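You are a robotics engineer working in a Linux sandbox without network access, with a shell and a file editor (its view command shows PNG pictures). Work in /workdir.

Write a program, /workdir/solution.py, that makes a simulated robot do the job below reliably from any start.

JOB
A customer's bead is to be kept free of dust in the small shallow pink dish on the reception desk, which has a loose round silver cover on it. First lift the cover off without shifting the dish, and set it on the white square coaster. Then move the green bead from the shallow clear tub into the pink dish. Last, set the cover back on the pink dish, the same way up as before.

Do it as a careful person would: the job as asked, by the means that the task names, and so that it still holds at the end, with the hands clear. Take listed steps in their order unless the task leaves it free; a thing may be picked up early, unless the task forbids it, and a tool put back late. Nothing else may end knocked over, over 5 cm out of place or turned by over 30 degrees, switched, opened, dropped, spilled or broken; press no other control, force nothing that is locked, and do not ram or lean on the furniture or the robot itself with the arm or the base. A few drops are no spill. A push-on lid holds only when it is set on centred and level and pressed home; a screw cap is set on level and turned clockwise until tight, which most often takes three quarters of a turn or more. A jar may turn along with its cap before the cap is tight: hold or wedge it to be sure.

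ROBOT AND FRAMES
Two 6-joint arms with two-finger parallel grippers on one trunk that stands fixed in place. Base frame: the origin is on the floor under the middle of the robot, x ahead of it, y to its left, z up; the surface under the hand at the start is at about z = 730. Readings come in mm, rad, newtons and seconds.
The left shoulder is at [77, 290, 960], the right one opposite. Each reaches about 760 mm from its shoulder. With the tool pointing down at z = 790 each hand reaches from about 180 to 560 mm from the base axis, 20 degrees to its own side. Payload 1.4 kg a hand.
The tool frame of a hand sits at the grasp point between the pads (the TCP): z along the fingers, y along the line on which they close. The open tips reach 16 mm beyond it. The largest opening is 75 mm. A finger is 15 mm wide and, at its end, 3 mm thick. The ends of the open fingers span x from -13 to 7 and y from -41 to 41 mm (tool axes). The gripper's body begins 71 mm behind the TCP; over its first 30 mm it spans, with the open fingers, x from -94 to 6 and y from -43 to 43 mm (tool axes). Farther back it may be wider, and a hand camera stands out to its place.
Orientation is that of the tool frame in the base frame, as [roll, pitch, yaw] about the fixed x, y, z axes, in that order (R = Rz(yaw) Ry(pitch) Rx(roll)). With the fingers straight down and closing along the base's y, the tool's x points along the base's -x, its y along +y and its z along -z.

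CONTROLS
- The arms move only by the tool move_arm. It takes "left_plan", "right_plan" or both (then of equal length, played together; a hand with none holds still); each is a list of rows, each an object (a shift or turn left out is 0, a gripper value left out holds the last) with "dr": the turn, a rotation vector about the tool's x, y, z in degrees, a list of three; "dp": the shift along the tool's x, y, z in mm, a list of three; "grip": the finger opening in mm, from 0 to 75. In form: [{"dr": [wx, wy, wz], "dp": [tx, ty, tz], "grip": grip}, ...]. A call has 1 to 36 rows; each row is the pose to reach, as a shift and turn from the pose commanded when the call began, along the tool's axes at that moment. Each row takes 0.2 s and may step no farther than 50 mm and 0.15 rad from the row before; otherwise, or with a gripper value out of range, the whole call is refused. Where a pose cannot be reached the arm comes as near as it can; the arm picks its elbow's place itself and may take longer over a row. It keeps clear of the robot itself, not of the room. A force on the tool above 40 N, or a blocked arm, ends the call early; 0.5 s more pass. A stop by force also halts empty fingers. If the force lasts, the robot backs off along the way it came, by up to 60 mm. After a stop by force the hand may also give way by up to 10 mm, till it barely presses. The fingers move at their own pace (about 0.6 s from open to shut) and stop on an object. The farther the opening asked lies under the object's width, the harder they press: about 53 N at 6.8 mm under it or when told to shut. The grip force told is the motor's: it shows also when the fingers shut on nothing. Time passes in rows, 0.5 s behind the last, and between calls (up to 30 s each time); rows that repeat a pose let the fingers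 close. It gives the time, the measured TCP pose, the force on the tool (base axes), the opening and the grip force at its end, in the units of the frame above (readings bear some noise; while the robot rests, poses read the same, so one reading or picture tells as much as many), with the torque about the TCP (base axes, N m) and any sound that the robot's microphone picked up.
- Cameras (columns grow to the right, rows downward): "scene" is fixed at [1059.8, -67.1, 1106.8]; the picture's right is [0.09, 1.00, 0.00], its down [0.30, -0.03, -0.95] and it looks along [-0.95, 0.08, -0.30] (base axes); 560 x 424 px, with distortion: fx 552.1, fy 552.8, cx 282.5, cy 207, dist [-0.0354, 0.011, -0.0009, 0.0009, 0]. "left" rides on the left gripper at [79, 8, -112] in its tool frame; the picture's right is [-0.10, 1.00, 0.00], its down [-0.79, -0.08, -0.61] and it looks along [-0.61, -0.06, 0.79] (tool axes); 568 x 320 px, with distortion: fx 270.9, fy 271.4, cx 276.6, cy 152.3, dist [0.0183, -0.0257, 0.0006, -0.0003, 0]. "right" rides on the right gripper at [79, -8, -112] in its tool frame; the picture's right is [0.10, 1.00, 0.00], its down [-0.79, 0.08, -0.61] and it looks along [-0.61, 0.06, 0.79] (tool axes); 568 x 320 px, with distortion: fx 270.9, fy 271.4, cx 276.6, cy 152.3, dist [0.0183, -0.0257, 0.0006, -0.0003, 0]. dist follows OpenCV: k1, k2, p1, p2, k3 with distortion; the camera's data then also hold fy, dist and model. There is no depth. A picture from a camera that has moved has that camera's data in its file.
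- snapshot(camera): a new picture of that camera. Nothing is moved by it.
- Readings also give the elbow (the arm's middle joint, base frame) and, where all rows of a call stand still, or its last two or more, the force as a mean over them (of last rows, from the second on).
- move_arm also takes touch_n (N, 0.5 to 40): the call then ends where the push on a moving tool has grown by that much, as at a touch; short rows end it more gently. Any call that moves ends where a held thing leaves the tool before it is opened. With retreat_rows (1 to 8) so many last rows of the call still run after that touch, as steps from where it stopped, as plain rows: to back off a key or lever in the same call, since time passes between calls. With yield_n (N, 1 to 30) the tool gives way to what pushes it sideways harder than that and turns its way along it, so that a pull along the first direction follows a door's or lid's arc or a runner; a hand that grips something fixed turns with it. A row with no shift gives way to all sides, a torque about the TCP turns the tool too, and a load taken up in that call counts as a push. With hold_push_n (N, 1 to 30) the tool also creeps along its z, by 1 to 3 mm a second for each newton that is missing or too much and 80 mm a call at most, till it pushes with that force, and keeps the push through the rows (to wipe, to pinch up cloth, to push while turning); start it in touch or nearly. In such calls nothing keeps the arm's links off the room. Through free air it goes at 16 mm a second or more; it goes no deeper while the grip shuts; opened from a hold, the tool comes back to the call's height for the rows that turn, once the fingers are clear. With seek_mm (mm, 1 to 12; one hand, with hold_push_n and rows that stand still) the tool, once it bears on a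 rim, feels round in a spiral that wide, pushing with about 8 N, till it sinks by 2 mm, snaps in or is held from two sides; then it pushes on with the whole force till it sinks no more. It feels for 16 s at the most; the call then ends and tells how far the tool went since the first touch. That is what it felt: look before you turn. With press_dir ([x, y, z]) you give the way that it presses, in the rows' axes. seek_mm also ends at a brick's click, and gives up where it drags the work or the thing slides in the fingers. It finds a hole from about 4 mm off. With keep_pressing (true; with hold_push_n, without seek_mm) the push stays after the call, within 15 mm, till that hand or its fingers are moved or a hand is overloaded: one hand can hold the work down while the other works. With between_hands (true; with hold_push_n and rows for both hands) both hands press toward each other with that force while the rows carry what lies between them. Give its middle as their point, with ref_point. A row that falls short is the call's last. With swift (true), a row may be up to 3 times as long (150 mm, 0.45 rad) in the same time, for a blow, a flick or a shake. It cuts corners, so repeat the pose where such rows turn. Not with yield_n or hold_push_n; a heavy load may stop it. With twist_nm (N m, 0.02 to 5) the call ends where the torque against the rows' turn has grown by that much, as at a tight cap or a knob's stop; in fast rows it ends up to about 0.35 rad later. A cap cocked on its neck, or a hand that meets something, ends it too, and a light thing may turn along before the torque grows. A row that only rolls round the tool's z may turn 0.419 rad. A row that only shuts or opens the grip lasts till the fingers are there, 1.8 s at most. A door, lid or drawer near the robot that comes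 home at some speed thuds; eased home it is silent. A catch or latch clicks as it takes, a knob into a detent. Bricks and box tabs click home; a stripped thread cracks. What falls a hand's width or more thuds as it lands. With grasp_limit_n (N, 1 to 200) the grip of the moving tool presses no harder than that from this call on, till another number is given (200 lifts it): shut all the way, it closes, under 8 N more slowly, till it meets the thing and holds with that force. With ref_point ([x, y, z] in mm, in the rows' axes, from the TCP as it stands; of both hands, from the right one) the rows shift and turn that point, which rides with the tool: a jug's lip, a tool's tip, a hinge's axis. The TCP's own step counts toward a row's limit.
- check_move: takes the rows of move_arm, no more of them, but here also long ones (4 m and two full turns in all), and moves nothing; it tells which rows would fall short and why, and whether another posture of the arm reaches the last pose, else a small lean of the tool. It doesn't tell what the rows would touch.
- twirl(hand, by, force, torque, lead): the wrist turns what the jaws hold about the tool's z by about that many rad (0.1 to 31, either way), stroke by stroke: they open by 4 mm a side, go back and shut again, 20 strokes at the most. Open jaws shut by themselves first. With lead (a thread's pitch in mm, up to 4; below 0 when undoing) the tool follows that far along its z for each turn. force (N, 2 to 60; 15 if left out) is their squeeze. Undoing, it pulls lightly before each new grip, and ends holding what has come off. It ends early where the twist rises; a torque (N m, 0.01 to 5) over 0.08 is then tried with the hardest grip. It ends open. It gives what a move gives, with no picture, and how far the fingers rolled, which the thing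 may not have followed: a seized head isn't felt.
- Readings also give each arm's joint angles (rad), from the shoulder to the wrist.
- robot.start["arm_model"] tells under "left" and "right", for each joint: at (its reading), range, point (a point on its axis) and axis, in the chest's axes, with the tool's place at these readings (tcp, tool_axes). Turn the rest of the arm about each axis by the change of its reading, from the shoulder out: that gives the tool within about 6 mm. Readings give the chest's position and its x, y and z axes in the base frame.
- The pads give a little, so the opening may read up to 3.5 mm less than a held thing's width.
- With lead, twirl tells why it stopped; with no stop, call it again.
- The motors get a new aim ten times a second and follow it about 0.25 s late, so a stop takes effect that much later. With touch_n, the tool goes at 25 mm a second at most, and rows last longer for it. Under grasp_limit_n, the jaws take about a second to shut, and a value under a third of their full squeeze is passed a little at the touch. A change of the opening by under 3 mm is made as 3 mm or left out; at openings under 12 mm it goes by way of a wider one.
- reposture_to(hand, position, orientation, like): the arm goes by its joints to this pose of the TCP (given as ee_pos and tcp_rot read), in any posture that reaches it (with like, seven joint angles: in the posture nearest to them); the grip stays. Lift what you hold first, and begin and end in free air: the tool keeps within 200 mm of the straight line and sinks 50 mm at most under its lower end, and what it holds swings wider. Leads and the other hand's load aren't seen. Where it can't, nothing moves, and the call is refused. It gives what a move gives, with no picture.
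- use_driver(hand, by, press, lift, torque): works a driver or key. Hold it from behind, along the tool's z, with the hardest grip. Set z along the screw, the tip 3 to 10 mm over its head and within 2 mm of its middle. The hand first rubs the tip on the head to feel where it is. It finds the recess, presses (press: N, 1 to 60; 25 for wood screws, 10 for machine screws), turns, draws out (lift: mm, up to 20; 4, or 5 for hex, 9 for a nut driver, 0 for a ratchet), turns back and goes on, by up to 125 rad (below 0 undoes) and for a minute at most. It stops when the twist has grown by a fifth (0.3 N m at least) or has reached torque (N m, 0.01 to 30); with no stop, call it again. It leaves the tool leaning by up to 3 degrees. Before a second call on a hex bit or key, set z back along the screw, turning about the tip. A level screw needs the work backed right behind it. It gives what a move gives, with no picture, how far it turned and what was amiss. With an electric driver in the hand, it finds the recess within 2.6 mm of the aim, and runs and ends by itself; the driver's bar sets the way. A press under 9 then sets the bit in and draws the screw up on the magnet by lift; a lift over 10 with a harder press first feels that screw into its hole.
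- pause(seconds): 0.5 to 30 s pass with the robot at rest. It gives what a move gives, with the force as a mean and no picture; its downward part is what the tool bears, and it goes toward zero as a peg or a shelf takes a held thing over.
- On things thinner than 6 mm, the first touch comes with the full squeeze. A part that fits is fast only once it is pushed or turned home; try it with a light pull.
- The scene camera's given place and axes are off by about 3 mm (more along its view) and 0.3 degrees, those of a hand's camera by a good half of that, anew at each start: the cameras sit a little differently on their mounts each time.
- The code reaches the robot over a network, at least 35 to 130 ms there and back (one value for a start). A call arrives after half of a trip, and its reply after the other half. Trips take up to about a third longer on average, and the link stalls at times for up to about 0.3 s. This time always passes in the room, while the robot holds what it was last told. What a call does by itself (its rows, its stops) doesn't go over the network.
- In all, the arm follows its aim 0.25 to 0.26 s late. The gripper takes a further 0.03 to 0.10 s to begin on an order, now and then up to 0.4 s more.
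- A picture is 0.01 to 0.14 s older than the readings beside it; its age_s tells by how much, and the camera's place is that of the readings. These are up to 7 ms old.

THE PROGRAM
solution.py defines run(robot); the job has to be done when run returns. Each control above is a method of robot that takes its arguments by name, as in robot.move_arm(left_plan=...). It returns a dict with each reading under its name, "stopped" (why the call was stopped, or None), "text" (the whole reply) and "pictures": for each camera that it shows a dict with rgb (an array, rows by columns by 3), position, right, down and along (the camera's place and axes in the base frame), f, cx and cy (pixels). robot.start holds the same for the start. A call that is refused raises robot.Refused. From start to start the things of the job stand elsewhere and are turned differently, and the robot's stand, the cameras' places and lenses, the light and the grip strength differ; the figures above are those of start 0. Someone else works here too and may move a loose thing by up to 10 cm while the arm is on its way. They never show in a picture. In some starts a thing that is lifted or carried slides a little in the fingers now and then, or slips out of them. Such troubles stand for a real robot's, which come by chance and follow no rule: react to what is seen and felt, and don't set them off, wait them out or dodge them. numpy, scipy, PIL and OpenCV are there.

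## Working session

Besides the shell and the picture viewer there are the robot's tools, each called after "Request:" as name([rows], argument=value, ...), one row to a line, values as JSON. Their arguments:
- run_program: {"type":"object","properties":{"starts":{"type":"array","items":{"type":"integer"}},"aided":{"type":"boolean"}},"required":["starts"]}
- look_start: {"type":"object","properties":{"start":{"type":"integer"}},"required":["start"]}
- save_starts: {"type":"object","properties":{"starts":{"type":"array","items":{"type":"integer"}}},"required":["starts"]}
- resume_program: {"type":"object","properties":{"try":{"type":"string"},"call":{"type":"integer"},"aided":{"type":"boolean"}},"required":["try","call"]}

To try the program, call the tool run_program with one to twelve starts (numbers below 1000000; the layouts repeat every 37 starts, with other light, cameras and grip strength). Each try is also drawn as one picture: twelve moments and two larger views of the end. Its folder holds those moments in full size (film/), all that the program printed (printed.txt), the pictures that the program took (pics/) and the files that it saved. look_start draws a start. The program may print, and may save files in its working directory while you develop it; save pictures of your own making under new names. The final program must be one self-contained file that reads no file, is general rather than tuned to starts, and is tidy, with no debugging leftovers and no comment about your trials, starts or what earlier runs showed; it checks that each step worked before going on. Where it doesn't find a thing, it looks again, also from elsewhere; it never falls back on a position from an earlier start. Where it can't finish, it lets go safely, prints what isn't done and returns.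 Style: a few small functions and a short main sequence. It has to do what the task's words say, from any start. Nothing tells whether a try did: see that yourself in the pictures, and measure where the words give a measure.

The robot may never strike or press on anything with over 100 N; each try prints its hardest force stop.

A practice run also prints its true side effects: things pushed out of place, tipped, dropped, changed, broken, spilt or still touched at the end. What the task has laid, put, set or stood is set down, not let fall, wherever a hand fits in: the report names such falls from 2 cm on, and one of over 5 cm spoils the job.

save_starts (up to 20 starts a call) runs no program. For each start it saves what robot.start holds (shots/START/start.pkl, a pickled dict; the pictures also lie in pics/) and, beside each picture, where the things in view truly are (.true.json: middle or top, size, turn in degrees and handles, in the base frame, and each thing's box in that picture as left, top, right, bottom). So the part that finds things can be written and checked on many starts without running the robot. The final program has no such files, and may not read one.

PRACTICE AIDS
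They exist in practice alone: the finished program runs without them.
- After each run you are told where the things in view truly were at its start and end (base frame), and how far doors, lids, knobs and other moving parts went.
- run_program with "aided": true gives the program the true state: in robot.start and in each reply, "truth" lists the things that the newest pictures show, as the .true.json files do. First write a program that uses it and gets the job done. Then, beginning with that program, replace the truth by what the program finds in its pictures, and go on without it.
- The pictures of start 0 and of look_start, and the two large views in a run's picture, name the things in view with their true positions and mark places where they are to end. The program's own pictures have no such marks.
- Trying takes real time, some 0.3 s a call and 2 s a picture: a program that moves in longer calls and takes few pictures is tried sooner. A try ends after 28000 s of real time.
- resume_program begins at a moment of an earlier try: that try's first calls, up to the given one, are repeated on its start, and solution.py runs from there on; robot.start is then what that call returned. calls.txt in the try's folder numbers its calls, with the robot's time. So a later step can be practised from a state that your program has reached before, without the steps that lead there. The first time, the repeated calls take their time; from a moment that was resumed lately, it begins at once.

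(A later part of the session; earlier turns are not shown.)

```bash
cd /workdir/dev; ls; cat build.sh; cat p1_vision.py
```

```text
bak1
build.sh
calf.py
calib.py
camerr.py
core.py
kin.py
m1.py
mk.py
mont.py
old_p1.py
old_p2.py
p1_vision.py
p2_arm.py
p3_hand.py
p4_job.py
p9_debug.py
plot.py
scenes0.png
scenes1.png
t1.py
t10.py
t11.py
t12.py
t13.py
t14.py
t15.py
t16.py
t17.py
t18.py
t2.py
t3.py
t4.py
t5.py
t6.py
t7.py
t8.py
t9.py
vt.py
x_ctl.py
x_data.py
x_drop.py
x_ik.py
x_motion.py
z.png
#!/bin/bash
cd /workdir/dev
cat p1_vision.py p2_arm.py p3_hand.py p4_job.py > core.py
cat core.py "$@" > ../solution.py
python3 -m py_compile ../solution.py && wc -l core.py
"""Lift the cover onto the coaster, move the bead into the dish, and cover the dish again.

Things are found by fitting their outlines to pictures. The hands' readings are some millimetres
and degrees off, so every grasp and every setting down is steered by that hand's own camera.
Lengths are in mm, angles in rad.
"""
from contextlib import suppress
from dataclasses import dataclass, field, replace
from functools import partial
from itertools import dropwhile, product

import cv2
import numpy as np
from scipy import ndimage
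from scipy.spatial.transform import Rotation

DEG = np.pi / 180
UP = np.array([0.0, 0.0, 1.0])
DESK_Z = 730.0
DESK_AREA = np.array([[220.0, -370.0], [720.0, 370.0]])  # corners of the part that is searched
DISH_HEIGHT, DISH_FLOOR, COASTER_HEIGHT, TUB_HEIGHT, TUB_FLOOR = 22.0, 4.0, 4.0, 37.0, 4.0


# ---------------------------------------------------------------- shapes

def turn(vector):
    return cv2.Rodrigues(np.asarray(vector, float))[0]


def spin_of(axes):
    return Rotation.from_matrix(axes).as_rotvec()


def tipped(axis):
    """The least turn that takes the vertical to this axis."""
    return turn(np.cross(UP, axis) / np.sinc(np.arccos(min(axis[2], 1)) / np.pi))


def flat(vector):
    return float(np.hypot(vector[0], vector[1]))


def rings(*profile, count=64):
    angle = np.arange(count) * 2 * np.pi / count
    return np.vstack([np.c_[r * np.cos(angle), r * np.sin(angle), np.full(count, z)] for r, z in profile])


def corners(half, heights):
    return np.array(list(product((-half, half), (-half, half), heights)), float)


def rounded_cube(side, radius):
    ball = rings(*[(radius * np.cos(a), radius * np.sin(a)) for a in np.linspace(-90, 90, 7) * DEG], count=12)
    return (corners(side / 2 - radius, (radius, side - radius))[:, None] + ball).reshape(-1, 3)


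@dataclass(eq=False)
class Shape:
    """A thing's model, with its origin in the middle of its foot."""
    name: str
    tint: str  # the picture channel that is higher inside its outline than outside
    contrast: float  # the least step in that channel that counts as an edge
    match: float  # the least share of its outline that has to lie on edges
    parts: list  # convex point sets; earlier ones hide later ones
    bleed: float = 0.0  # by how many pixels its edges show outside its true outline
    shiny: tuple = ()  # the parts whose outline may be a step either way
    rests: tuple = (0,)  # heights over the desk at which it is sought
    yaws: tuple = (0,)  # turns at which it is sought, in degrees
    tilts: tuple = (0,)  # and tilts
    sway: float = 1e-4  # how far it may well be tilted besides
    grip_height: float = 0.0
    grip_width: float = 0.0
    grip_gap: float = 0.0  # the opening with which the fingers come and go


COVER = Shape("cover", "dark", 0.07, 0.58,
              [rings((8.3, 18), (10, 20.4), (10, 23), (8.1, 26.7), (5, 27)), rings((27.1, 8)), rings((34, 5))],
              shiny=(1,), rests=(COASTER_HEIGHT, DISH_HEIGHT), sway=2 * DEG, grip_height=22, grip_width=20, grip_gap=40)
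LEANING_COVER = replace(COVER, match=0.55, shiny=(1, 2), rests=(19,), yaws=tuple(range(0, 360, 20)), tilts=(23, 38),
                        sway=5 * DEG)
BEAD = Shape("bead", "green", 0.06, 0.7, [rounded_cube(15.6, 2.5)], bleed=-0.55, rests=(TUB_FLOOR,), yaws=(-30, 0, 30),
             grip_height=11, grip_width=15.3, grip_gap=27)
DISH = Shape("dish", "pink", 0.06, 0.8, [rings((29.8, 0), (31.9, 21), (31.9, DISH_HEIGHT))], bleed=0.45)
COASTER = Shape("coaster", "light", 0.035, 0.7, [corners(50, (COASTER_HEIGHT,))], yaws=tuple(range(0, 90, 10)))


@dataclass(eq=False)
class Sighting:
    """Where a thing is, as one camera has it."""
    shape: Shape
    foot: np.ndarray
    spin: np.ndarray = field(default_factory=lambda: np.zeros(3))  # its rotation vector
    lean: np.ndarray = field(default_factory=lambda: np.zeros(2))  # of the camera about x and y, against its reading
    match: float = 0.0  # share of the outline in view that lies on an edge
    shown: float = 0.0  # share of the outline that is in view
    score: float = 0.0

    @property
    def axes(self):
        return turn(self.spin)

    @property
    def tilt(self):
        return np.arccos(min(self.axes[2, 2], 1))

    @property
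    def handle(self):
        return self.place(self.shape.grip_height * UP)

    def place(self, points):
        return self.foot + points @ self.axes.T

    def vector(self):
        return np.r_[self.foot, self.spin, self.lean]

    def at(self, vector):
        return replace(self, foot=vector[:3], spin=vector[3:6], lean=vector[6:])


# ---------------------------------------------------------------- seeing

class View:
    """One picture, with its colours taken relative to the desk's."""

    def __init__(self, picture, pivot=None, lean=(0, 0), desk_z=DESK_Z, doubt=(0.3 * DEG, 3.0)):
        self.eye = np.array(picture["position"], float)
        self.axes = np.array([picture["right"], picture["down"], picture["along"]], float)
        self.focal = np.array([picture["f"], picture.get("fy", picture["f"])])
        self.centre = np.array([picture["cx"], picture["cy"]])
        self.dist = np.array(picture.get("dist", np.zeros(5)), float)
        self.pivot = self.eye if pivot is None else pivot
        self.lean, self.desk_z = np.array(lean, float), desk_z
        self.lean_doubt, self.z_doubt = doubt
        rgb = np.asarray(picture["rgb"], np.float32)
        self.clear = np.ones(rgb.shape[:2], np.uint8)
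        red, green, blue = np.moveaxis(rgb / self.desk_colour(rgb), 2, 0)
        light = (red + green + blue) / 3
        self.tints = {"light": light, "dark": -light, "green": np.maximum(green - np.maximum(red, blue), 0),
                      "pink": np.maximum(red - green - np.maximum(green - blue, 0), 0)}

    def desk_colour(self, rgb):
        pixels = self.project(desk_grid(10, self.desk_z).reshape(-1, 3))
        column, row = np.round(pixels[self.sees(pixels)]).astype(int).T
        colours = rgb[row, column] if len(row) > 50 else rgb.reshape(-1, 3)
        order = np.argsort(colours.sum(1))
        return np.maximum(np.median(colours[order[len(order) // 2:]], axis=0), 1)

    def project(self, points, lean=None):
        lean = turn([*(self.lean if lean is None else lean), 0])
        local = ((points - self.pivot) @ lean.T + self.pivot - self.eye) @ self.axes.T
        xy = local[..., :2] / np.maximum(local[..., 2:], 1)
        r2 = np.minimum((xy ** 2).sum(-1, keepdims=True), 2)
        k1, k2, p1, p2, k3 = self.dist
        tangential = np.array([p2, p1])
        xy = xy * (1 + r2 * (k1 + r2 * (k2 + r2 * k3)) + 2 * (xy @ tangential)[..., None]) + r2 * tangential
        return np.clip(xy * self.focal + self.centre, -5000, 5000)

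    def sees(self, pixels):
        return ndimage.map_coordinates(self.clear, [pixels[..., 1], pixels[..., 0]], order=0) > 0

    def sample(self, tint, pixels):
        return ndimage.map_coordinates(self.tints[tint], [pixels[..., 1], pixels[..., 0]], order=1, mode="nearest")

    def hide(self, points, lean=None):
        """Leave what lies behind the hull of these points out of all later fits."""
        hull = cv2.convexHull(np.round(self.project(points, lean)).astype(np.int32))
        cv2.fillConvexPoly(self.clear, hull, 0)
        cv2.polylines(self.clear, [hull], True, 0, 3)


def desk_grid(step, z):
    x, y = np.meshgrid(*[np.arange(low, high, step) for low, high in DESK_AREA.T], indexing="ij")
    return np.stack([x, y, np.full_like(x, z)], -1)


def outline(view, thing):
    """Model points along the thing's outline, their normals in the picture, which are in view, and their parts."""
    points, normals, shown, owners, nearer = [], [], [], [], []
    for index, part in enumerate(thing.shape.parts):
        pixels = view.project(thing.place(part), thing.lean)
        loop = cv2.convexHull(pixels.astype(np.float32), returnPoints=False).ravel()
        loop = np.r_[loop, loop[0]]
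        sides = np.diff(pixels[loop], axis=0)
        lengths = np.linalg.norm(sides, axis=1) + 1e-9
        run = np.r_[0, np.cumsum(lengths)]
        count = int(np.clip(run[-1] / 3, 24, 140))
        stops = (np.arange(count) + 0.5) * run[-1] / count
        side = np.searchsorted(run, stops) - 1
        points.append(np.stack([np.interp(stops, run, axis) for axis in part[loop].T], 1))
        normals.append(sides[side, ::-1] * [1, -1] / lengths[side, None])
        spots = view.project(thing.place(points[-1]), thing.lean)
        free = [all(cv2.pointPolygonTest(hull, tuple(spot), True) < -2 for hull in nearer) for spot in spots]
        shown.append(view.sees(spots + 2 * normals[-1]) & view.sees(spots - 2 * normals[-1]) & free)
        owners.append(np.full(count, index))
        nearer.append(pixels[loop].astype(np.float32))
    return np.vstack(points), np.vstack(normals), np.concatenate(shown), np.concatenate(owners)


def edges(view, shape, pixels, normals, owners, reach):
    """How far along each normal the shape's tint falls off most, and by how many times its least contrast."""
    steps = np.arange(-reach - 2, reach + 2.1, 0.5)
    lines = pixels[:, None] + steps[:, None] * normals[:, None]
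    along = normals[:, None, ::-1] * [1, -1]
    values = np.mean([view.sample(shape.tint, lines + k * along) for k in (-1, 0, 1)], axis=0)
    fall = -6 * ndimage.gaussian_filter1d(values, 1.5, axis=1, order=1, mode="nearest") * view.sees(lines)
    fall = np.where(np.isin(owners, shape.shiny)[:, None], np.abs(fall), fall)
    peaks = (fall == ndimage.maximum_filter1d(fall, 3, axis=1)) & (np.abs(steps) <= reach)
    worth = peaks * np.clip(fall, 0, 4 * shape.contrast) * np.exp(-0.5 * (steps / reach) ** 2)
    best = np.clip(worth.argmax(1), 1, len(steps) - 2)
    before, top, after = (fall[np.arange(len(best)), best + k] for k in (-1, 0, 1))
    shift = steps[best] + np.clip(0.25 * (after - before) / np.maximum(2 * top - before - after, 1e-6), -0.3, 0.3)
    return shift - shape.bleed, (worth.max(1) > 0) * np.maximum(top, 0) / shape.contrast


def fit(view, guess, prior, spread, slack):
    """Move a guess that is off by about `slack` until its outline lies on the picture's edges."""
    nudges = np.diag([0.05] * 3 + [5e-4] * 5)
    widest = slack * view.focal[0] / np.linalg.norm(guess.foot - view.eye)
    thing = guess
    for share in (1, 0.7, 0.5, 0, 0, 0):
        reach = round(max(share * widest, 2))
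        points, normals, shown, owners = outline(view, thing)
        if shown.sum() < 8:
            return replace(thing, match=0.0, shown=0.0, score=0.0)
        points, normals, owners = points[shown], normals[shown], owners[shown]
        pixels = view.project(thing.place(points), thing.lean)
        shift, strength = edges(view, thing.shape, pixels, normals, owners, reach)
        vector = thing.vector()
        moved = [thing.at(vector + nudge) for nudge in nudges]
        slopes = np.stack([((view.project(m.place(points), m.lean) - pixels) * normals).sum(1) for m in moved], 1)
        slopes /= nudges.diagonal()
        miss, noise = shift, 0.35 * reach
        for scale in (1.0, 0.5, 0.3, 0.3):
            weighted = slopes.T * (strength > 1) / (1 + (miss / (scale * reach)) ** 2) ** 2 / noise ** 2
            step = np.linalg.solve(weighted @ slopes + np.diag(spread ** -2.0),
                                   weighted @ shift + (prior - vector) / spread ** 2)
            miss = shift - slopes @ step
        thing = thing.at(vector + step)
    on_edge = (strength > 1) & (np.abs(miss) < 1)
    strain = (((thing.vector() - prior) / spread) ** 2).sum()
    score = np.mean(on_edge * np.minimum(strength, 4) ** 0.25) * shown.mean() ** 0.3 - 0.008 * strain
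    whole = all(on_edge[owners == part].mean() > 0.25 for part in set(owners) if np.sum(owners == part) >= 20)
    return replace(thing, match=on_edge.mean() * (whole and strain < 25), shown=shown.mean(), score=score)


def scan(view, guess, radius, step):
    """Slide a guess's outline over its level; gives the places where it meets the most edges, with their worth."""
    shape = guess.shape
    points, normals, _, owners = outline(view, guess)
    chosen = np.linspace(0, len(points) - 1, min(len(points), 60)).astype(int)
    span = np.arange(-radius, radius + 0.1, step)
    shifts = np.stack(np.meshgrid(span, span, [0.0], indexing="ij"), -1)[:, :, 0]
    inside = np.all((guess.foot + shifts)[..., :2] >= DESK_AREA[0], -1) & np.all(
        (guess.foot + shifts)[..., :2] <= DESK_AREA[1], -1)
    pixels = view.project(guess.place(points[chosen]) + shifts[inside][:, None], guess.lean)
    blur = max(0.45 * step * view.focal[0] / np.linalg.norm(guess.foot - view.eye), 1.0)
    column, row = np.moveaxis(np.clip(np.round(pixels), 0, np.array(view.clear.shape[::-1]) - 1).astype(int), -1, 0)
    down, right = np.gradient(cv2.GaussianBlur(view.tints[shape.tint], (0, 0), blur))
    fall = -2.5 * blur * (right[row, column] * normals[chosen, 0] + down[row, column] * normals[chosen, 1])
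    fall = np.where(np.isin(owners[chosen], shape.shiny), np.abs(fall), fall)
    free = cv2.erode(view.clear, np.ones((5, 5)), borderValue=0)[row, column]
    worth = np.zeros(inside.shape)
    worth[inside] = (np.clip(fall / shape.contrast, -1, 3) * free).sum(1) / np.sqrt(free.sum(1) + 10)
    peaks = (worth == ndimage.maximum_filter(worth, 3)) & (worth > 0)
    return [(worth[i, j], replace(guess, foot=guess.foot + shifts[i, j])) for i, j in np.argwhere(peaks)]


def locate(view, guesses, radius, least=0.25, strictness=1.0):
    """The best sighting within `radius` of any of the guesses that shows at least `least` of its outline."""
    if not guesses:
        return None
    step = float(np.clip(radius / 12, 1.5, 5))
    spread = np.r_[50, 50, view.z_doubt, [guesses[0].shape.sway] * 2, 1, [view.lean_doubt] * 2]
    rises = np.linspace(-2, 2, 2 * round(view.z_doubt / step) + 3)[1:-1] * view.z_doubt
    guesses = [replace(guess, lean=view.lean) for guess in guesses]
    seeds = [(worth, seed, guess) for guess in guesses for rise in rises
             for worth, seed in scan(view, replace(guess, foot=guess.foot + rise * UP), radius, step)]
    seeds = sorted(seeds, key=lambda seed: -seed[0])[:8 + min(len(guesses), 15)]
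    fits = [fit(view, seed, np.r_[seed.foot[:2], guess.vector()[2:]], spread, step + 1.5) for _, seed, guess in seeds]
    fits = [one for one in fits if one.match >= strictness * one.shape.match and one.shown >= least]
    return max(fits, key=lambda one: one.score, default=None)


def lying(shape, foot):
    """The ways in which a thing may lie at a place on the desk."""
    return [Sighting(shape, foot + rest * UP, spin_of(turn(yaw * DEG * UP) @ turn([0, tilt * DEG, 0])))
            for rest, yaw, tilt in product(shape.rests, shape.yaws, shape.tilts)]


def locate_anywhere(view, shape):
    spots = desk_grid(120, view.desk_z).reshape(-1, 3) + [60, 60, 0]
    spots = [spot for spot in spots if view.sees(view.project(spot + corners(40, (0,)))).any()]
    return locate(view, [guess for spot in spots for guess in lying(shape, spot)], 60, least=0.4)


def locate_near(view, shape, place, radius):
    """A thing around a place; the cover may also lean on something there."""
    for model in (COVER, LEANING_COVER) if shape.name == COVER.name else (shape,):
        thing = locate(view, lying(model, np.r_[place[:2], view.desk_z]), radius, least=0.6)
        if thing:
            return thing


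def track(view, thing, radius=18):
    """A thing that is expected close to its last sighting, where it may be largely hidden."""
    return locate(view, [thing], radius, least=0.15, strictness=0.75)


def hide_behind(view, thing):
    points = np.vstack(thing.shape.parts)
    view.hide(thing.place(np.vstack([points, points * [1, 1, 0]])), thing.lean)


def holds_bead(view, dish):
    mouth = rings(*[(radius, DISH_HEIGHT - 2) for radius in range(4, 26, 3)], count=40)
    return np.mean(view.sample("green", view.project(dish.place(mouth), dish.lean)) > BEAD.contrast) > 0.04


def covers(view, base, height, tolerance):
    """Whether the cover lies level on the middle of this thing."""
    cover = track(view, Sighting(COVER, base.foot + height * UP), 24)
    if cover is None or cover.tilt > 7 * DEG:
        return False
    hide_behind(view, cover)
    base = track(view, base)
    if base is None:
        return False
    offset, ray = cover.foot - base.foot - height * UP, cover.foot - view.eye
    return flat(offset - ray * offset[2] / ray[2]) < tolerance and abs(offset[2]) < 5
```

```bash
cd /workdir/dev; cat p2_arm.py p3_hand.py
```

```text
# ---------------------------------------------------------------- moving

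PINCH = np.array([-2.0, 0.0, 10.0])  # where things are held, in tool axes
JOINTS = [0, 1, 3, 4, 5, 6]  # those that move
SHOULDER, ELBOW, WRIST = [1], [2], [3, 4]  # among them
FRICTION = np.array([6, 16, 7, 6, 8, 6]) * 1e-3  # first guess of how far each joint trails its command
LEAST_BEND = 0.75  # of the elbow; a straighter arm can't be steered finely
POSE_UNITS = np.array([1, 1, 1, 200, 200, 200])  # weighs a turn against a shift


class Trouble(Exception):
    """A step did not go as planned."""


def between(start, end):
    """The shift and turn from one pose (point, axes) to another."""
    return np.r_[end[0] - start[0], spin_of(end[1] @ start[1].T)]


def shifted(pose, change):
    return pose[0] + change[:3], turn(change[3:]) @ pose[1]


def tool_axes(heading, pitch):
    """Fingers down, closing across the heading, and pitched forward along it."""
    return turn(heading * UP) @ turn([0, -pitch, 0]) @ np.diag([-1.0, 1.0, -1.0])


class Arm:
    """One arm, moved by the pose of its pinch point."""

    def __init__(self, robot, side):
        self.robot, self.side = robot, side
        self.model = {key: np.array(value) for key, value in robot.start["arm_model"][side].items()}
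        self.chest = np.array(robot.start["chest position"])
        self.lag = np.array([-FRICTION, FRICTION])  # of each joint, turning backward and forward
        self.read(robot.start)
        self.aim = self.pose

    @property
    def pose(self):
        return self.pinch, self.axes

    def read(self, reply):
        self.axes = Rotation.from_euler("xyz", reply[self.side + "_tcp_rot"]).as_matrix()
        self.pinch = reply[self.side + "_ee_pos"] + self.axes @ PINCH
        self.angles = np.array(reply[self.side + "_joint angles"])[JOINTS]
        self.opening = reply[self.side + "_opening"]

    def heading(self, point):
        x, y, _ = point - self.chest - self.model["point"][0]
        return np.arctan2(y, x)

    def chain(self, angles):
        """The pose at these joint angles, and how it changes with each of them."""
        axes, origin, hinges = np.eye(3), self.chest, []
        for joint, angle in zip(JOINTS, angles):
            axis, point = self.model["axis"][joint], self.model["point"][joint]
            hinges.append((axes @ axis, axes @ point + origin))
            swing = turn(axis * (angle - self.model["at"][joint]))
            axes, origin = axes @ swing, origin + axes @ (point - swing @ point)
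        pinch = origin + axes @ (self.model["tcp"] + PINCH @ self.model["tool_axes"])
        jacobian = np.array([np.r_[np.cross(axis, pinch - point), axis] for axis, point in hinges]).T
        return (pinch, axes @ self.model["tool_axes"].T), jacobian

    def solve(self, pose, angles):
        """The joint angles, going on from the given ones, that come nearest to a pose."""
        low, high = self.model["range"][JOINTS].T + [[0.05], [-0.05]]
        for _ in range(12):
            here, jacobian = self.chain(angles)
            slopes = jacobian * POSE_UNITS[:, None]
            swing = np.linalg.solve(slopes.T @ slopes + 25 * np.eye(6), slopes.T @ (between(here, pose) * POSE_UNITS))
            angles = np.clip(angles + swing / max(1, 2 * abs(swing).max()), low, high)
            if abs(swing).max() < 5e-3:
                break
        return angles

    def reaches(self, point, axes):
        angles = self.solve((point, axes), self.model["at"][JOINTS])
        miss = between(self.chain(angles)[0], (point, axes))
        return angles[ELBOW] > LEAST_BEND and np.linalg.norm(miss * POSE_UNITS) < 2

    def send(self, poses, grip=None, **options):
        """Play commanded poses as the rows of one call."""
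        point, axes = last = self.aim
        rows = []
        for pose in poses:
            step = between(last, pose)
            last = shifted(last, step / max(1, np.linalg.norm(step[:3]) / 45, np.linalg.norm(step[3:]) / 0.14))
            rows.append({"dp": (axes.T @ (last[0] - last[1] @ PINCH - point) + PINCH).tolist(),
                         "dr": (spin_of(axes.T @ last[1]) / DEG).tolist(),
                         **({} if grip is None else {"grip": float(grip)})})
        reply = self.robot.move_arm(**{self.side + "_plan": rows}, **options)
        self.read(reply)
        self.aim = self.pose if reply["stopped"] else last
        if reply["stopped"]:
            raise Trouble(f"the {self.side} arm was stopped ({reply['stopped']})")

    def grip(self, opening, **options):
        self.send([self.aim] * 5, opening, **options)

    def follow(self, path):
        """Go through joint angles, each command leading by what friction takes and easing off at the end."""
        lead = rest = self.lag.mean(0)
        commands = []
        for swing, angles in zip(np.diff(path, axis=0) * (len(path) - 1), path[1:]):
            lead = np.select([swing < -1e-3, swing > 1e-3], self.lag, lead)
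            commands.append(angles + lead)
        self.send([self.chain(angles)[0] for angles in commands + commands[-1:] * 2 + [path[-1] + rest]])
        trailing = np.clip(commands[-1] - self.angles, -0.03, 0.03)
        for joint in np.flatnonzero((abs(swing) > 3e-3) & ((self.angles - path[0]) * np.sign(swing) > 2e-3)):
            way = int(swing[joint] > 0)
            self.lag[way, joint] += 0.25 * (trailing[joint] - self.lag[way, joint])

    def glide(self, point, axes, pace=25.0):
        """Go straight to a pose, by about `pace` in each row."""
        change = between(self.pose, (point, axes))
        count = int(np.clip(np.ceil(max(np.linalg.norm(change[:3]) / pace, np.linalg.norm(change[3:]) / 0.07)), 1, 33))
        path = [self.angles]
        for row in range(count):
            path.append(self.solve(shifted(self.pose, change * (row + 1) / count), path[-1]))
        self.follow(path)

    def nudge(self, shift):
        """Shift by a few millimetres without the elbow, which moves in jerks; the tool leans a little for it."""
        joints = WRIST + SHOULDER * int(abs(shift[2]) > 0.8)
        swing = np.zeros(6)
        swing[joints] = np.linalg.solve(self.chain(self.angles)[1][:len(joints), joints], shift[:len(joints)])
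        self.follow(np.linspace(self.angles, self.angles + swing, 2 + int(np.linalg.norm(shift))))

    def settle(self, point, axes, tolerance):
        for _ in range(4):
            miss = between(self.pose, (point, axes))
            distance = np.linalg.norm(miss[:3])
            if distance > 5 or np.linalg.norm(miss[3:]) > 2.5 * DEG:
                self.glide(point, axes, np.clip(distance / 10, 1, 12))
            elif flat(miss) > tolerance or abs(miss[2]) > 1.5 * tolerance:
                self.nudge(miss[:3])
            else:
                return


# ---------------------------------------------------------------- handling

# One finger in tool axes, with y counted from its pad: its tip, and a hull around all of it.
FINGERTIP = np.array([[5.5, 0.15, 14.75], [5.5, 2.95, 14.75], [-5.6, 0.15, 14.75], [-5.6, 2.95, 14.75],
                      [6.5, 0.15, -5.25], [6.5, 5.7, -5.25], [-22.5, 0.15, -5.25], [-22.5, 8, -5.25]])
FINGER = np.vstack([FINGERTIP, [[6, 17, -25], [-45, 36, -45], [6, 32, -71], [6, -1, -71], [-90, -1, -71]]])
PALM = np.array(list(product((6, -94), (-70, 70), (-68, -90)))) - PINCH
VIEWPOINT = np.array([23.0, 0.0, -87.0])  # from a thing to where the pinch is for a good view of it, in tool axes
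CARRY_HEIGHT = TUB_HEIGHT + 9  # of a carried thing's foot over the desk
PITCHES = np.arange(18, 50, 3) * DEG  # the farther a place, the more the hand has to pitch to reach it
SLACKS = (1, 1.3, 1.6, 2, 2.5)  # by which a tolerance is widened from one correction to the next
GRIP_FORCE = 30


class Hand(Arm):
    """An arm that grasps and sets down by what its camera shows."""

    def __init__(self, robot, side, places):
        super().__init__(robot, side)
        self.outward = 1 if side == "left" else -1
        self.places = places  # where each thing was last seen or let go, by its name
        view = View(robot.start["pictures"][side])
        self.camera = (view.eye - self.pinch) @ self.axes + self.mount_error(view), view.axes @ self.axes
        self.slant = np.zeros(3)  # how the hand leans against its reading, relative to the arm's heading
        self.desk_z = DESK_Z  # the desk's height by this arm's readings
        self.doubt = 3 * DEG, 6.0  # of these two
        self.load = None  # the held thing's shape, foot and axes in tool axes
        self.source = self.pose  # in which it was taken
        self.gap = 0  # the opening that frees it

    def fingers(self, points):
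        return [(points + [0, self.opening / 2, 0]) * [1, side, 1] - PINCH for side in (-1, 1)]

    def mount_error(self, view):
        """How far the camera sits from its given place, by where it sees the fingertips."""
        tips = Sighting(Shape("fingertips", "dark", 0.1, 0.35, self.fingers(FINGERTIP)), self.pinch, spin_of(self.axes))
        seen = fit(view, tips, tips.vector(), np.r_[3, 3, 3, [1e-4] * 5], 5)
        return (self.pinch - seen.foot) @ self.axes * (seen.match > tips.shape.match)

    @property
    def lean(self):
        return (turn(self.heading(self.pinch) * UP) @ self.slant)[:2]

    @property
    def true_axes(self):
        return turn([*-self.lean, 0]) @ self.axes

    def can_work(self, point, axes):
        """Whether the hand can come down to this pose, with reach to spare and its body clear of the desk."""
        body = point + np.vstack([PALM, self.camera[0]]) @ axes.T
        spare = turn(self.heading(point) * UP) @ [12, 0, 40]
        return body[:, 2].min() > self.desk_z + 42 and self.reaches(point + spare, axes)

    def look(self):
        picture = self.robot.snapshot(camera=self.side)["pictures"][self.side]
        right, down, along = self.camera[1] @ self.axes.T
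        picture = dict(picture, position=self.pinch + self.axes @ self.camera[0], right=right, down=down, along=along)
        view = View(picture, self.pinch, self.lean, self.desk_z, self.doubt)
        for part in self.fingers(FINGER) + [PALM]:
            view.hide(self.pinch + part @ self.axes.T, (0, 0))
        return view

    def learn(self, base):
        """Take the hand's lean and the desk's height from a thing that stands level on the desk."""
        self.slant = turn(-self.heading(self.pinch) * UP) @ np.r_[base.lean, 0]
        self.desk_z, self.doubt = base.foot[2], (1 * DEG, 3.0)

    def park(self):
        point = np.array([290.0, 250.0 * self.outward, DESK_Z + 200])
        if np.linalg.norm(point - self.pinch) > 20:
            self.glide(point, tool_axes(self.heading(point), 15 * DEG))

    def look_out(self, pitch):
        self.glide(np.array([300.0, 150.0 * self.outward, DESK_Z + 230]), tool_axes(0, pitch))
        view = self.look()
        self.park()
        return view

    def look_at(self, thing):
        point = np.r_[thing.foot[:2], self.desk_z + DISH_HEIGHT]
        for pitch in PITCHES:
            axes = tool_axes(self.heading(point), pitch)
            if self.reaches(point + axes @ VIEWPOINT, axes):
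                self.glide(point + axes @ VIEWPOINT, axes)
                if self.opening < 70:
                    self.grip(75)
                return self.look()
        raise Trouble(f"the {thing.shape.name} is out of reach")

    def inspect(self, thing):
        """Go and see a thing from close by; gives the sighting and the view."""
        for _ in range(4):
            view = self.look_at(thing)
            seen = locate_near(view, thing.shape, thing.foot, 42) or locate_anywhere(view, thing.shape)
            if seen is None:
                break
            self.places[thing.shape.name] = seen.foot
            if flat(seen.foot - thing.foot) < 25:
                return seen, view
            thing = seen
        raise Trouble(f"the {thing.shape.name} is not where it was")

    def rise(self, least=0):
        """Go straight up until the fingertips, or what they hold, clear all that lies around."""
        lowest = self.carried().foot[2] if self.load else self.pinch[2] - 10
        height = max(self.desk_z + CARRY_HEIGHT - lowest, least)
        if height > 0:
            self.glide(self.pinch + height * UP, self.axes, 2.5)

    def hold(self, thing):
        self.load = thing.shape, (thing.foot - self.pinch) @ self.true_axes, self.true_axes.T @ thing.axes

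    def carried(self):
        shape, foot, axes = self.load
        return Sighting(shape, self.pinch + self.true_axes @ foot, spin_of(self.true_axes @ axes), self.lean)

    def grips(self, shape):
        return -3 < self.opening - shape.grip_width < 1.2

    def pick(self, thing, axes):
        shape, axes = thing.shape, turn([*self.lean, 0]) @ axes
        self.gap = shape.grip_gap
        self.grip(self.gap)
        above = max(22, self.desk_z + CARRY_HEIGHT + 10 - thing.handle[2]) * thing.axes[:, 2]
        for offset, tolerance in ((above, 1.8), (np.zeros(3), 1.0)):
            for slack in SLACKS:
                self.settle(thing.handle + offset, axes, tolerance)
                before, thing = thing, track(self.look(), thing)
                if thing is None or flat(thing.foot - before.foot) > 15:
                    raise Trouble(f"the {shape.name} is not where it was")
                if np.linalg.norm((thing.handle + offset - self.pinch) @ self.axes / [2, 1, 2]) < tolerance * slack:
                    break
            else:
                raise Trouble(f"the fingers could not be centred on the {shape.name}")
        self.grip(0, grasp_limit_n=GRIP_FORCE)
        if not self.grips(shape):
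            raise Trouble(f"the fingers missed the {shape.name}")
        self.hold(thing)
        self.source = self.pose
        self.rise(10)

    def upright(self, point):
        """Tool axes that hold the load level and are pitched toward a point."""
        axes = tipped(self.carried().axes[:, 2]).T @ self.axes
        return turn((self.heading(point) - np.arctan2(axes[1, 2], axes[0, 2])) * UP) @ axes

    def carry(self, foot, axes, tolerance):
        point = foot - turn([*-self.lean, 0]) @ axes @ self.load[1]
        if not self.reaches(point, axes):
            raise Trouble(f"the place for the {self.load[0].name} is out of reach")
        self.settle(point, axes, tolerance)
        if not self.grips(self.load[0]):
            raise Trouble(f"the {self.load[0].name} slipped")

    def watch_load(self, view):
        """See whether the load has slid in the fingers, and leave it out of the view."""
        before = self.carried()
        load = track(view, before, 8) or before
        if load.shape is BEAD:  # too little of it shows to tell its distance, so it is taken to slide straight down
            ray = load.foot - view.eye
            load = replace(load, foot=load.foot + ray * ((before.foot - load.foot)[:2] @ ray[:2]) / flat(ray) ** 2)
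        hide_behind(view, load)
        self.hold(load)
        return load

    def set_on(self, base, step):
        """Set the load on a base; gives the base's sighting, or None if it has gone."""
        axes = self.upright(base.foot)
        self.carry(np.r_[base.foot[:2], self.desk_z + CARRY_HEIGHT], axes, 4)
        for height, tolerance, radius in ((step.rim + 22, 3.0, 36), (step.seat + 3.5, step.play, 12)):
            for slack in SLACKS:
                self.carry(base.foot + height * UP, axes, tolerance)
                view = self.look()
                load = self.watch_load(view)
                base = track(view, base, radius)
                if base is None:
                    return None
                miss = base.foot + height * UP - load.foot
                if load.tilt > 4 * DEG * slack:
                    axes = self.upright(base.foot)
                elif flat(miss) < tolerance * slack and abs(miss[2]) < 2.5 * slack:
                    break
            else:
                raise Trouble(f"the {load.shape.name} could not be centred on the {base.shape.name}")
        self.nudge(base.foot + step.seat * UP - load.foot)
        self.let_go()
        return base

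    def let_go(self):
        if self.load:
            self.places[self.load[0].name] = self.carried().foot
        self.load = None
        if self.opening < self.gap - 3:
            self.grip(self.gap)
            self.rise(22)

    def put_back(self):
        """Lower the load to where it was taken, if the fingers still hold it."""
        self.grip(0)
        if self.grips(self.load[0]):
            self.rise()
            point, axes = self.source
            self.settle(np.r_[point[:2], max(self.pinch[2], point[2] + 10)], axes, 2)
            self.settle(point + 4 * UP, axes, 1)
            self.nudge(point - self.pinch)

    def withdraw(self):
        """Get out of the way with empty fingers, whatever has happened."""
        for may_put_back in (True, True, False):
            with suppress(Trouble, self.robot.Refused):
                if self.load and may_put_back:
                    self.put_back()
                self.let_go()
                self.rise()
                return self.park()
```

```bash
cd /workdir/dev; cat p4_job.py p9_debug.py x_drop.py; cat t4.py t7.py; ls ../runs
```

```text
# ---------------------------------------------------------------- the job

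@dataclass
class Step:
    words: str
    shape: Shape
    base: Shape
    seat: float  # height over the base's foot at which the thing comes to lie
    rim: float  # height of the base
    play: float  # how far from the base's middle it is brought

    def done(self, view, base):
        if self.shape is BEAD:
            base = track(view, base)
            return base is not None and holds_bead(view, base)
        if self.base is DISH:
            return covers(view, base, self.seat, 3.5) and not holds_bead(view, base)
        return covers(view, base, self.seat, 12)


UNCOVER = Step("setting the cover on the coaster", COVER, COASTER, COASTER_HEIGHT, COASTER_HEIGHT, 3.0)
FILL = Step("moving the bead into the dish", BEAD, DISH, DISH_FLOOR, DISH_HEIGHT, 3.0)
CLOSE = Step("setting the cover back on the dish", COVER, DISH, DISH_HEIGHT, DISH_HEIGHT, 1.3)
STEPS = [UNCOVER, FILL, CLOSE]
ROUNDS = 8


def plan_grasp(hands, thing, base):
    """The hand and tool axes, as steep as can be, with which both the thing and its base are within reach."""
    for pitch, hand in product(PITCHES, sorted(hands, key=lambda hand: -hand.outward * (thing.foot + base.foot)[1])):
        if not hand.can_work(base.foot + 26 * UP, tool_axes(hand.heading(base.foot), pitch)):
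            continue
        heading = hand.heading(thing.foot)
        if thing.shape is BEAD:
            turns = [(thing.spin[2] - heading + 45 * DEG) % (90 * DEG) - 45 * DEG]
        else:
            turns = np.array([0, 30, -30, 60, -60, 90, -90]) * DEG
        for angle in turns:
            axes = tipped(thing.axes[:, 2]) @ tool_axes(heading + angle, pitch)
            if hand.can_work(thing.handle, axes):
                return hand, axes
    raise Trouble(f"no hand reaches both the {thing.shape.name} and the {base.shape.name}")


class Job:
    def __init__(self, robot):
        self.robot, self.places, self.failures = robot, {}, 0
        self.hands = [Hand(robot, side, self.places) for side in ("left", "right")]

    def overview(self):
        return View(self.robot.snapshot(camera="scene")["pictures"]["scene"])

    def search(self, shape):
        """A thing as the fixed camera or a free hand sees it from afar, or else the place where it was last."""
        looks = [self.overview] + [partial(hand.look_out, pitch * DEG)
                                   for pitch in (30, 10) for hand in self.hands if not hand.load]
        last = self.places.get(shape.name)
        for look in np.roll(looks, -(self.failures // 2)):
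            view = look()
            thing = locate_anywhere(view, shape) or last is not None and locate_near(view, shape, last, 60)
            if thing:
                return thing
        if last is None:
            raise Trouble(f"the {shape.name} was not found")
        return Sighting(shape, np.r_[last[:2], DESK_Z + shape.rests[0]])

    def transfer(self, step):
        base, thing = self.search(step.base), self.search(step.shape)
        hand = plan_grasp(self.hands, thing, base)[0]
        base, view = hand.inspect(base)
        hand.learn(base)
        if step is CLOSE and not holds_bead(view, base):
            raise Trouble("the bead does not show in the dish")
        if step.done(view, base):
            return
        thing = hand.inspect(thing)[0]
        hand.pick(thing, plan_grasp([hand], thing, base)[1])
        for _ in range(3):
            base = hand.set_on(base, step)
            if base:
                break
            hand.rise()
            base = self.search(step.base)
        if hand.load or not step.done(hand.look_at(base), base):
            raise Trouble(f"the {step.shape.name} is not in its place")

    def attempt(self, step):
        """Do a step unless it is done already, and get the hands clear; tells whether it is done."""
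        try:
            self.transfer(step)
            return True
        except (Trouble, self.robot.Refused) as trouble:
            print(f"While {step.words}: {trouble}.")
            self.failures += 1
            return False
        finally:
            self.withdraw()

    def withdraw(self):
        for hand in self.hands:
            hand.withdraw()


def run(robot):
    job = Job(robot)
    job.withdraw()
    for _ in range(ROUNDS):
        left = list(dropwhile(job.attempt, STEPS))
        if not left:
            return print("Done: the bead lies in the dish and the cover is back on it.")
    print("Not done: " + ", ".join(step.words for step in left) + ".")


# ---------------------------------------------------------------- development log
import pickle, time, traceback
np.set_printoptions(precision=1, suppress=True, linewidth=220)
NAMES={'plug':'cover','resin mould':'dish','letter bead':'bead','blank coaster':'coaster','lidded tub':'tub'}
DBG=open('debug.txt','w')
def dprint(*a): print(*a,file=DBG,flush=True)
LOG=[]; TRUTH={}; STATE={'n':0,'held':None}
def note(r):
    for t in r.get('truth') or []:
        if t['name'] in NAMES:
            n=NAMES[t['name']]; p=np.r_[t['centre'][:2],t['foot_top_z'][0],t['yaw'],t['tilt'],t['centre'][2]]
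            if n in TRUTH and np.linalg.norm((p-TRUTH[n])[:3])>1.5: dprint('      truth',n,TRUTH[n],'->',p)
            TRUTH[n]=p
class Spy:
    def __init__(s,r): s.r=r; s.start=r.start; s.Refused=r.Refused; note(r.start)
    def snapshot(s,**k):
        r=s.r.snapshot(**k); STATE['n']+=1; note(r); dprint(f"  #{STATE['n']} snapshot",k['camera']); return r
    def move_arm(s,**k):
        r=s.r.move_arm(**k); STATE['n']+=1
        if r['stopped'] or 'sound' in r['text'] or 'thud' in r['text']: dprint('   REPLY',r['text'][:600].replace('\n',' ; '))
        return r
def wrap(owner,name,show):
    f=getattr(owner,name) if owner else globals()[name]
    def g(*a,**k):
        out=f(*a,**k); show(out,*a,**k); return out
    if owner: setattr(owner,name,g)
    else: globals()[name]=g
_init=View.__init__
def init(s,picture,*a,**k):
    _init(s,picture,*a,**k); s.entry=dict(n=STATE['n'],pic=picture,args=a,truth=dict(TRUTH),fits=[],clear=s.clear); LOG.append(s.entry)
View.__init__=init
def show_locate(f,view,guesses,radius,**k):
    if not guesses: return
    n=guesses[0].shape.name; n2=n+'(leaning)'*(guesses[0].shape is LEANING_COVER); g=guesses[0]
    view.entry['fits'].append(dict(name=n,guess=g.vector(),count=len(guesses),radius=radius,fit=None if f is None else f.vector(),match=f and f.match,clear=np.packbits(view.clear)))
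    if f is None: dprint(f'    {n2}: none (r{radius})'); return
    dprint(f'    {n2}: {f.foot} spin {f.spin/DEG} lean {f.lean/DEG} m{f.match:.2f} s{f.shown:.2f}', 'handle-pinch %s'%(f.handle-view.pivot) if f.shape.grip_height and np.linalg.norm(f.handle-view.pivot)<70 else '', 'err %s'%(f.foot-TRUTH[n][:3]) if n in TRUTH else '')
wrap(None,'locate',show_locate)
wrap(None,'holds_bead',lambda o,*a: dprint('    holds_bead',o))
wrap(None,'covers',lambda o,*a: dprint('    covers',o))
wrap(None,'plan_grasp',lambda o,*a: dprint('  plan',o[0].side,'pitch %.0f'%(np.arccos(-o[1][2,2])/DEG),'z',o[1][:,2]*10,'y',o[1][:,1]*10))
wrap(Arm,'settle',lambda o,a,p,A,t: dprint(f"  #{STATE['n']} settle miss",p-a.pinch))
wrap(Arm,'grip',lambda o,a,w,**k: dprint(f"  #{STATE['n']} grip {w:.0f} ->",a.opening,a.pinch) if w<41 else None)
wrap(Hand,'rise',lambda o,a,*k: dprint(f"  #{STATE['n']} rise",a.pinch,a.opening))
wrap(Hand,'mount_error',lambda o,a,v: dprint('mount',a.side,o))
wrap(Job,'attempt',lambda o,r,s: dprint('STEP',s.words,o))
MOVES=[]
_follow=Arm.follow
def follow(a,path):
    st=[f.name for f in traceback.extract_stack()]
    kind='nudge' if 'nudge' in st else 'glide'
    caller=[n for n in st if n not in('follow','nudge','glide','g')][-1]
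    m=dict(side=a.side,n=STATE['n']+1,target=a.chain(path[-1])[0],kind=kind,before=a.pose,q0=a.angles,lag=a.lag.copy(),caller=caller,held=bool(a.load))
    try: _follow(a,path)
    finally:
        m.update(after=a.pose,q1=a.angles); MOVES.append(m)
        if caller in('set_on','put_back'): dprint(f"  #{STATE['n']} down",m['target'][0]-m['before'][0],'miss',m['target'][0]-a.pinch)
Arm.follow=follow
_grip=Arm.grip
def grip(a,w,**k):
    p=a.pinch; _grip(a,w,**k)
    if w<41: dprint('     creep',a.pinch-p)
Arm.grip=grip
_print=print
def print(*a,**k):
    _print(*a,**k)
    if 'file' not in k: _print('>>>',*a,file=DBG,flush=True)
_run=run
def run(robot):
    try: _run(Spy(robot))
    except Exception: traceback.print_exc(); dprint(traceback.format_exc())
    finally:
        for e in LOG: e['clear']=np.packbits(e['clear'])
        pickle.dump(LOG,open('log.pkl','wb')); pickle.dump(MOVES,open('moves.pkl','wb'))

def _run(robot):
    rng=np.random.default_rng(int(abs(robot.start['left_ee_pos'][0])*100))
    hands=[Hand(robot,s) for s in('left','right')]
    for h in hands: h.park()
    base=search(robot,hands,COASTER); thing=search(robot,hands,COVER)
    hand=plan_grasp(hands,thing,base)[0]
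    base,view=hand.inspect(base); hand.learn(base)
    thing,_=hand.inspect(thing)
    hand.pick(thing,plan_grasp([hand],thing,base)[1])
    way=(base.foot-thing.foot)*[1,1,0]; way/=flat(way); d=rng.uniform(34,58)
    hand.settle(hand.pinch+d*way,hand.axes,2)
    try: hand.grip(40)
    except Trouble as e: print(e)
    hand.load=None; hand.rise(30); hand.park()
    View(robot.snapshot(camera='scene')['pictures']['scene'])
    print('drop at',d,way,TRUTH['cover'],TRUTH['dish'])
    for h in hands: h.look_out(30*DEG)
    for h in hands:
        try: h.look_at(Sighting(COVER,TRUTH['cover'][:3]))
        except Trouble as e: print(e)
        h.park()
from vt import *
from p1_vision import *
import json,glob,time
from multiprocessing import Pool
SH={'plug':COVER,'resin mould':DISH,'letter bead':BEAD,'blank coaster':COASTER}
def one(s):
    d=pickle.load(open(f'../shots/{s}/start.pkl','rb')); T={}
    for f in glob.glob(f'../shots/{s}/pics/*.true.json'):
        j=json.load(open(f))
        for t in (j if isinstance(j,list) else j['things']): T[t['name']]=t
    v=View(d['pictures']['scene']); out=f'{s:2d}'
    for n,sh in SH.items():
        t0=time.time(); f=locate_anywhere(v,sh); t=np.r_[T[n]['centre'][:2],T[n]['foot_top_z'][0]]
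        out+=' | %s '%sh.name+('None' if f is None else '%s m%.2f s%.2f'%(np.round(f.foot-t).astype(int),f.match,f.shown))+' %.0fs'%(time.time()-t0)
    return out
if __name__=='__main__':
    for o in Pool(2).imap(one,range(40)): print(o,flush=True)
import pickle,glob,sys,numpy as np
np.set_printoptions(precision=1,suppress=True,linewidth=200)
from collections import defaultdict
D=defaultdict(list); M=defaultdict(list)
for f in sorted(sum([glob.glob(f'../runs/{p}*/log.pkl') for p in sys.argv[1:]],[])):
    for e in pickle.load(open(f,'rb')):
        if len(e['args'])==0: continue
        F={x['name']:x for x in e['fits'] if x['fit'] is not None}
        eye=np.array(e['pic']['position']); pinch=e['args'][0]
        for n,x in F.items(): M[n,x['radius']].append(x['match'])
        for a,b in(('cover','dish'),('cover','coaster'),('bead','dish')):
            if a in F and b in F and a in e['truth'] and b in e['truth']:
                d=(F[a]['fit'][:3]-e['truth'][a][:3])-(F[b]['fit'][:3]-e['truth'][b][:3])
                r=F[a]['fit'][:3]+[0,0,8]-eye; dist=np.linalg.norm(r); r/=dist; u=np.r_[r[:2],0]/np.hypot(*r[:2]); s=np.cross([0,0,1],u)
                tied=d-r*d[2]/r[2]
                D[a,b,'far' if dist>185 else 'near'].append([dist,d@u,d@s,d[2],d@r,tied@u])
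for k,v in D.items(): v=np.array(v); print(k,len(v),'dist,out,side,z,ray,tied-out mean',v.mean(0),'sd',v.std(0))
for k,v in sorted(M.items()): print(k,len(v),np.percentile(v,[0,5,25,50,100])*100)
003_start0
004_start100
004_start101
004_start102
005_start100
006_start103
006_start12
006_start13
006_start18
006_start2
006_start27
006_start33
006_start38
006_start4
006_start9
007_start0
007_start27
008_start100
008_start101
008_start102
008_start103
008_start12
008_start13
008_start18
008_start2
008_start33
008_start38
008_start4
008_start9
009_start102
009_start12
009_start13
009_start18
009_start27
009_start9
010_start200
010_start201
010_start202
011_start9
012_start27
012_start9
013_start0
013_start12
013_start18
013_start2
013_start27
013_start33
013_start4
013_start9
```

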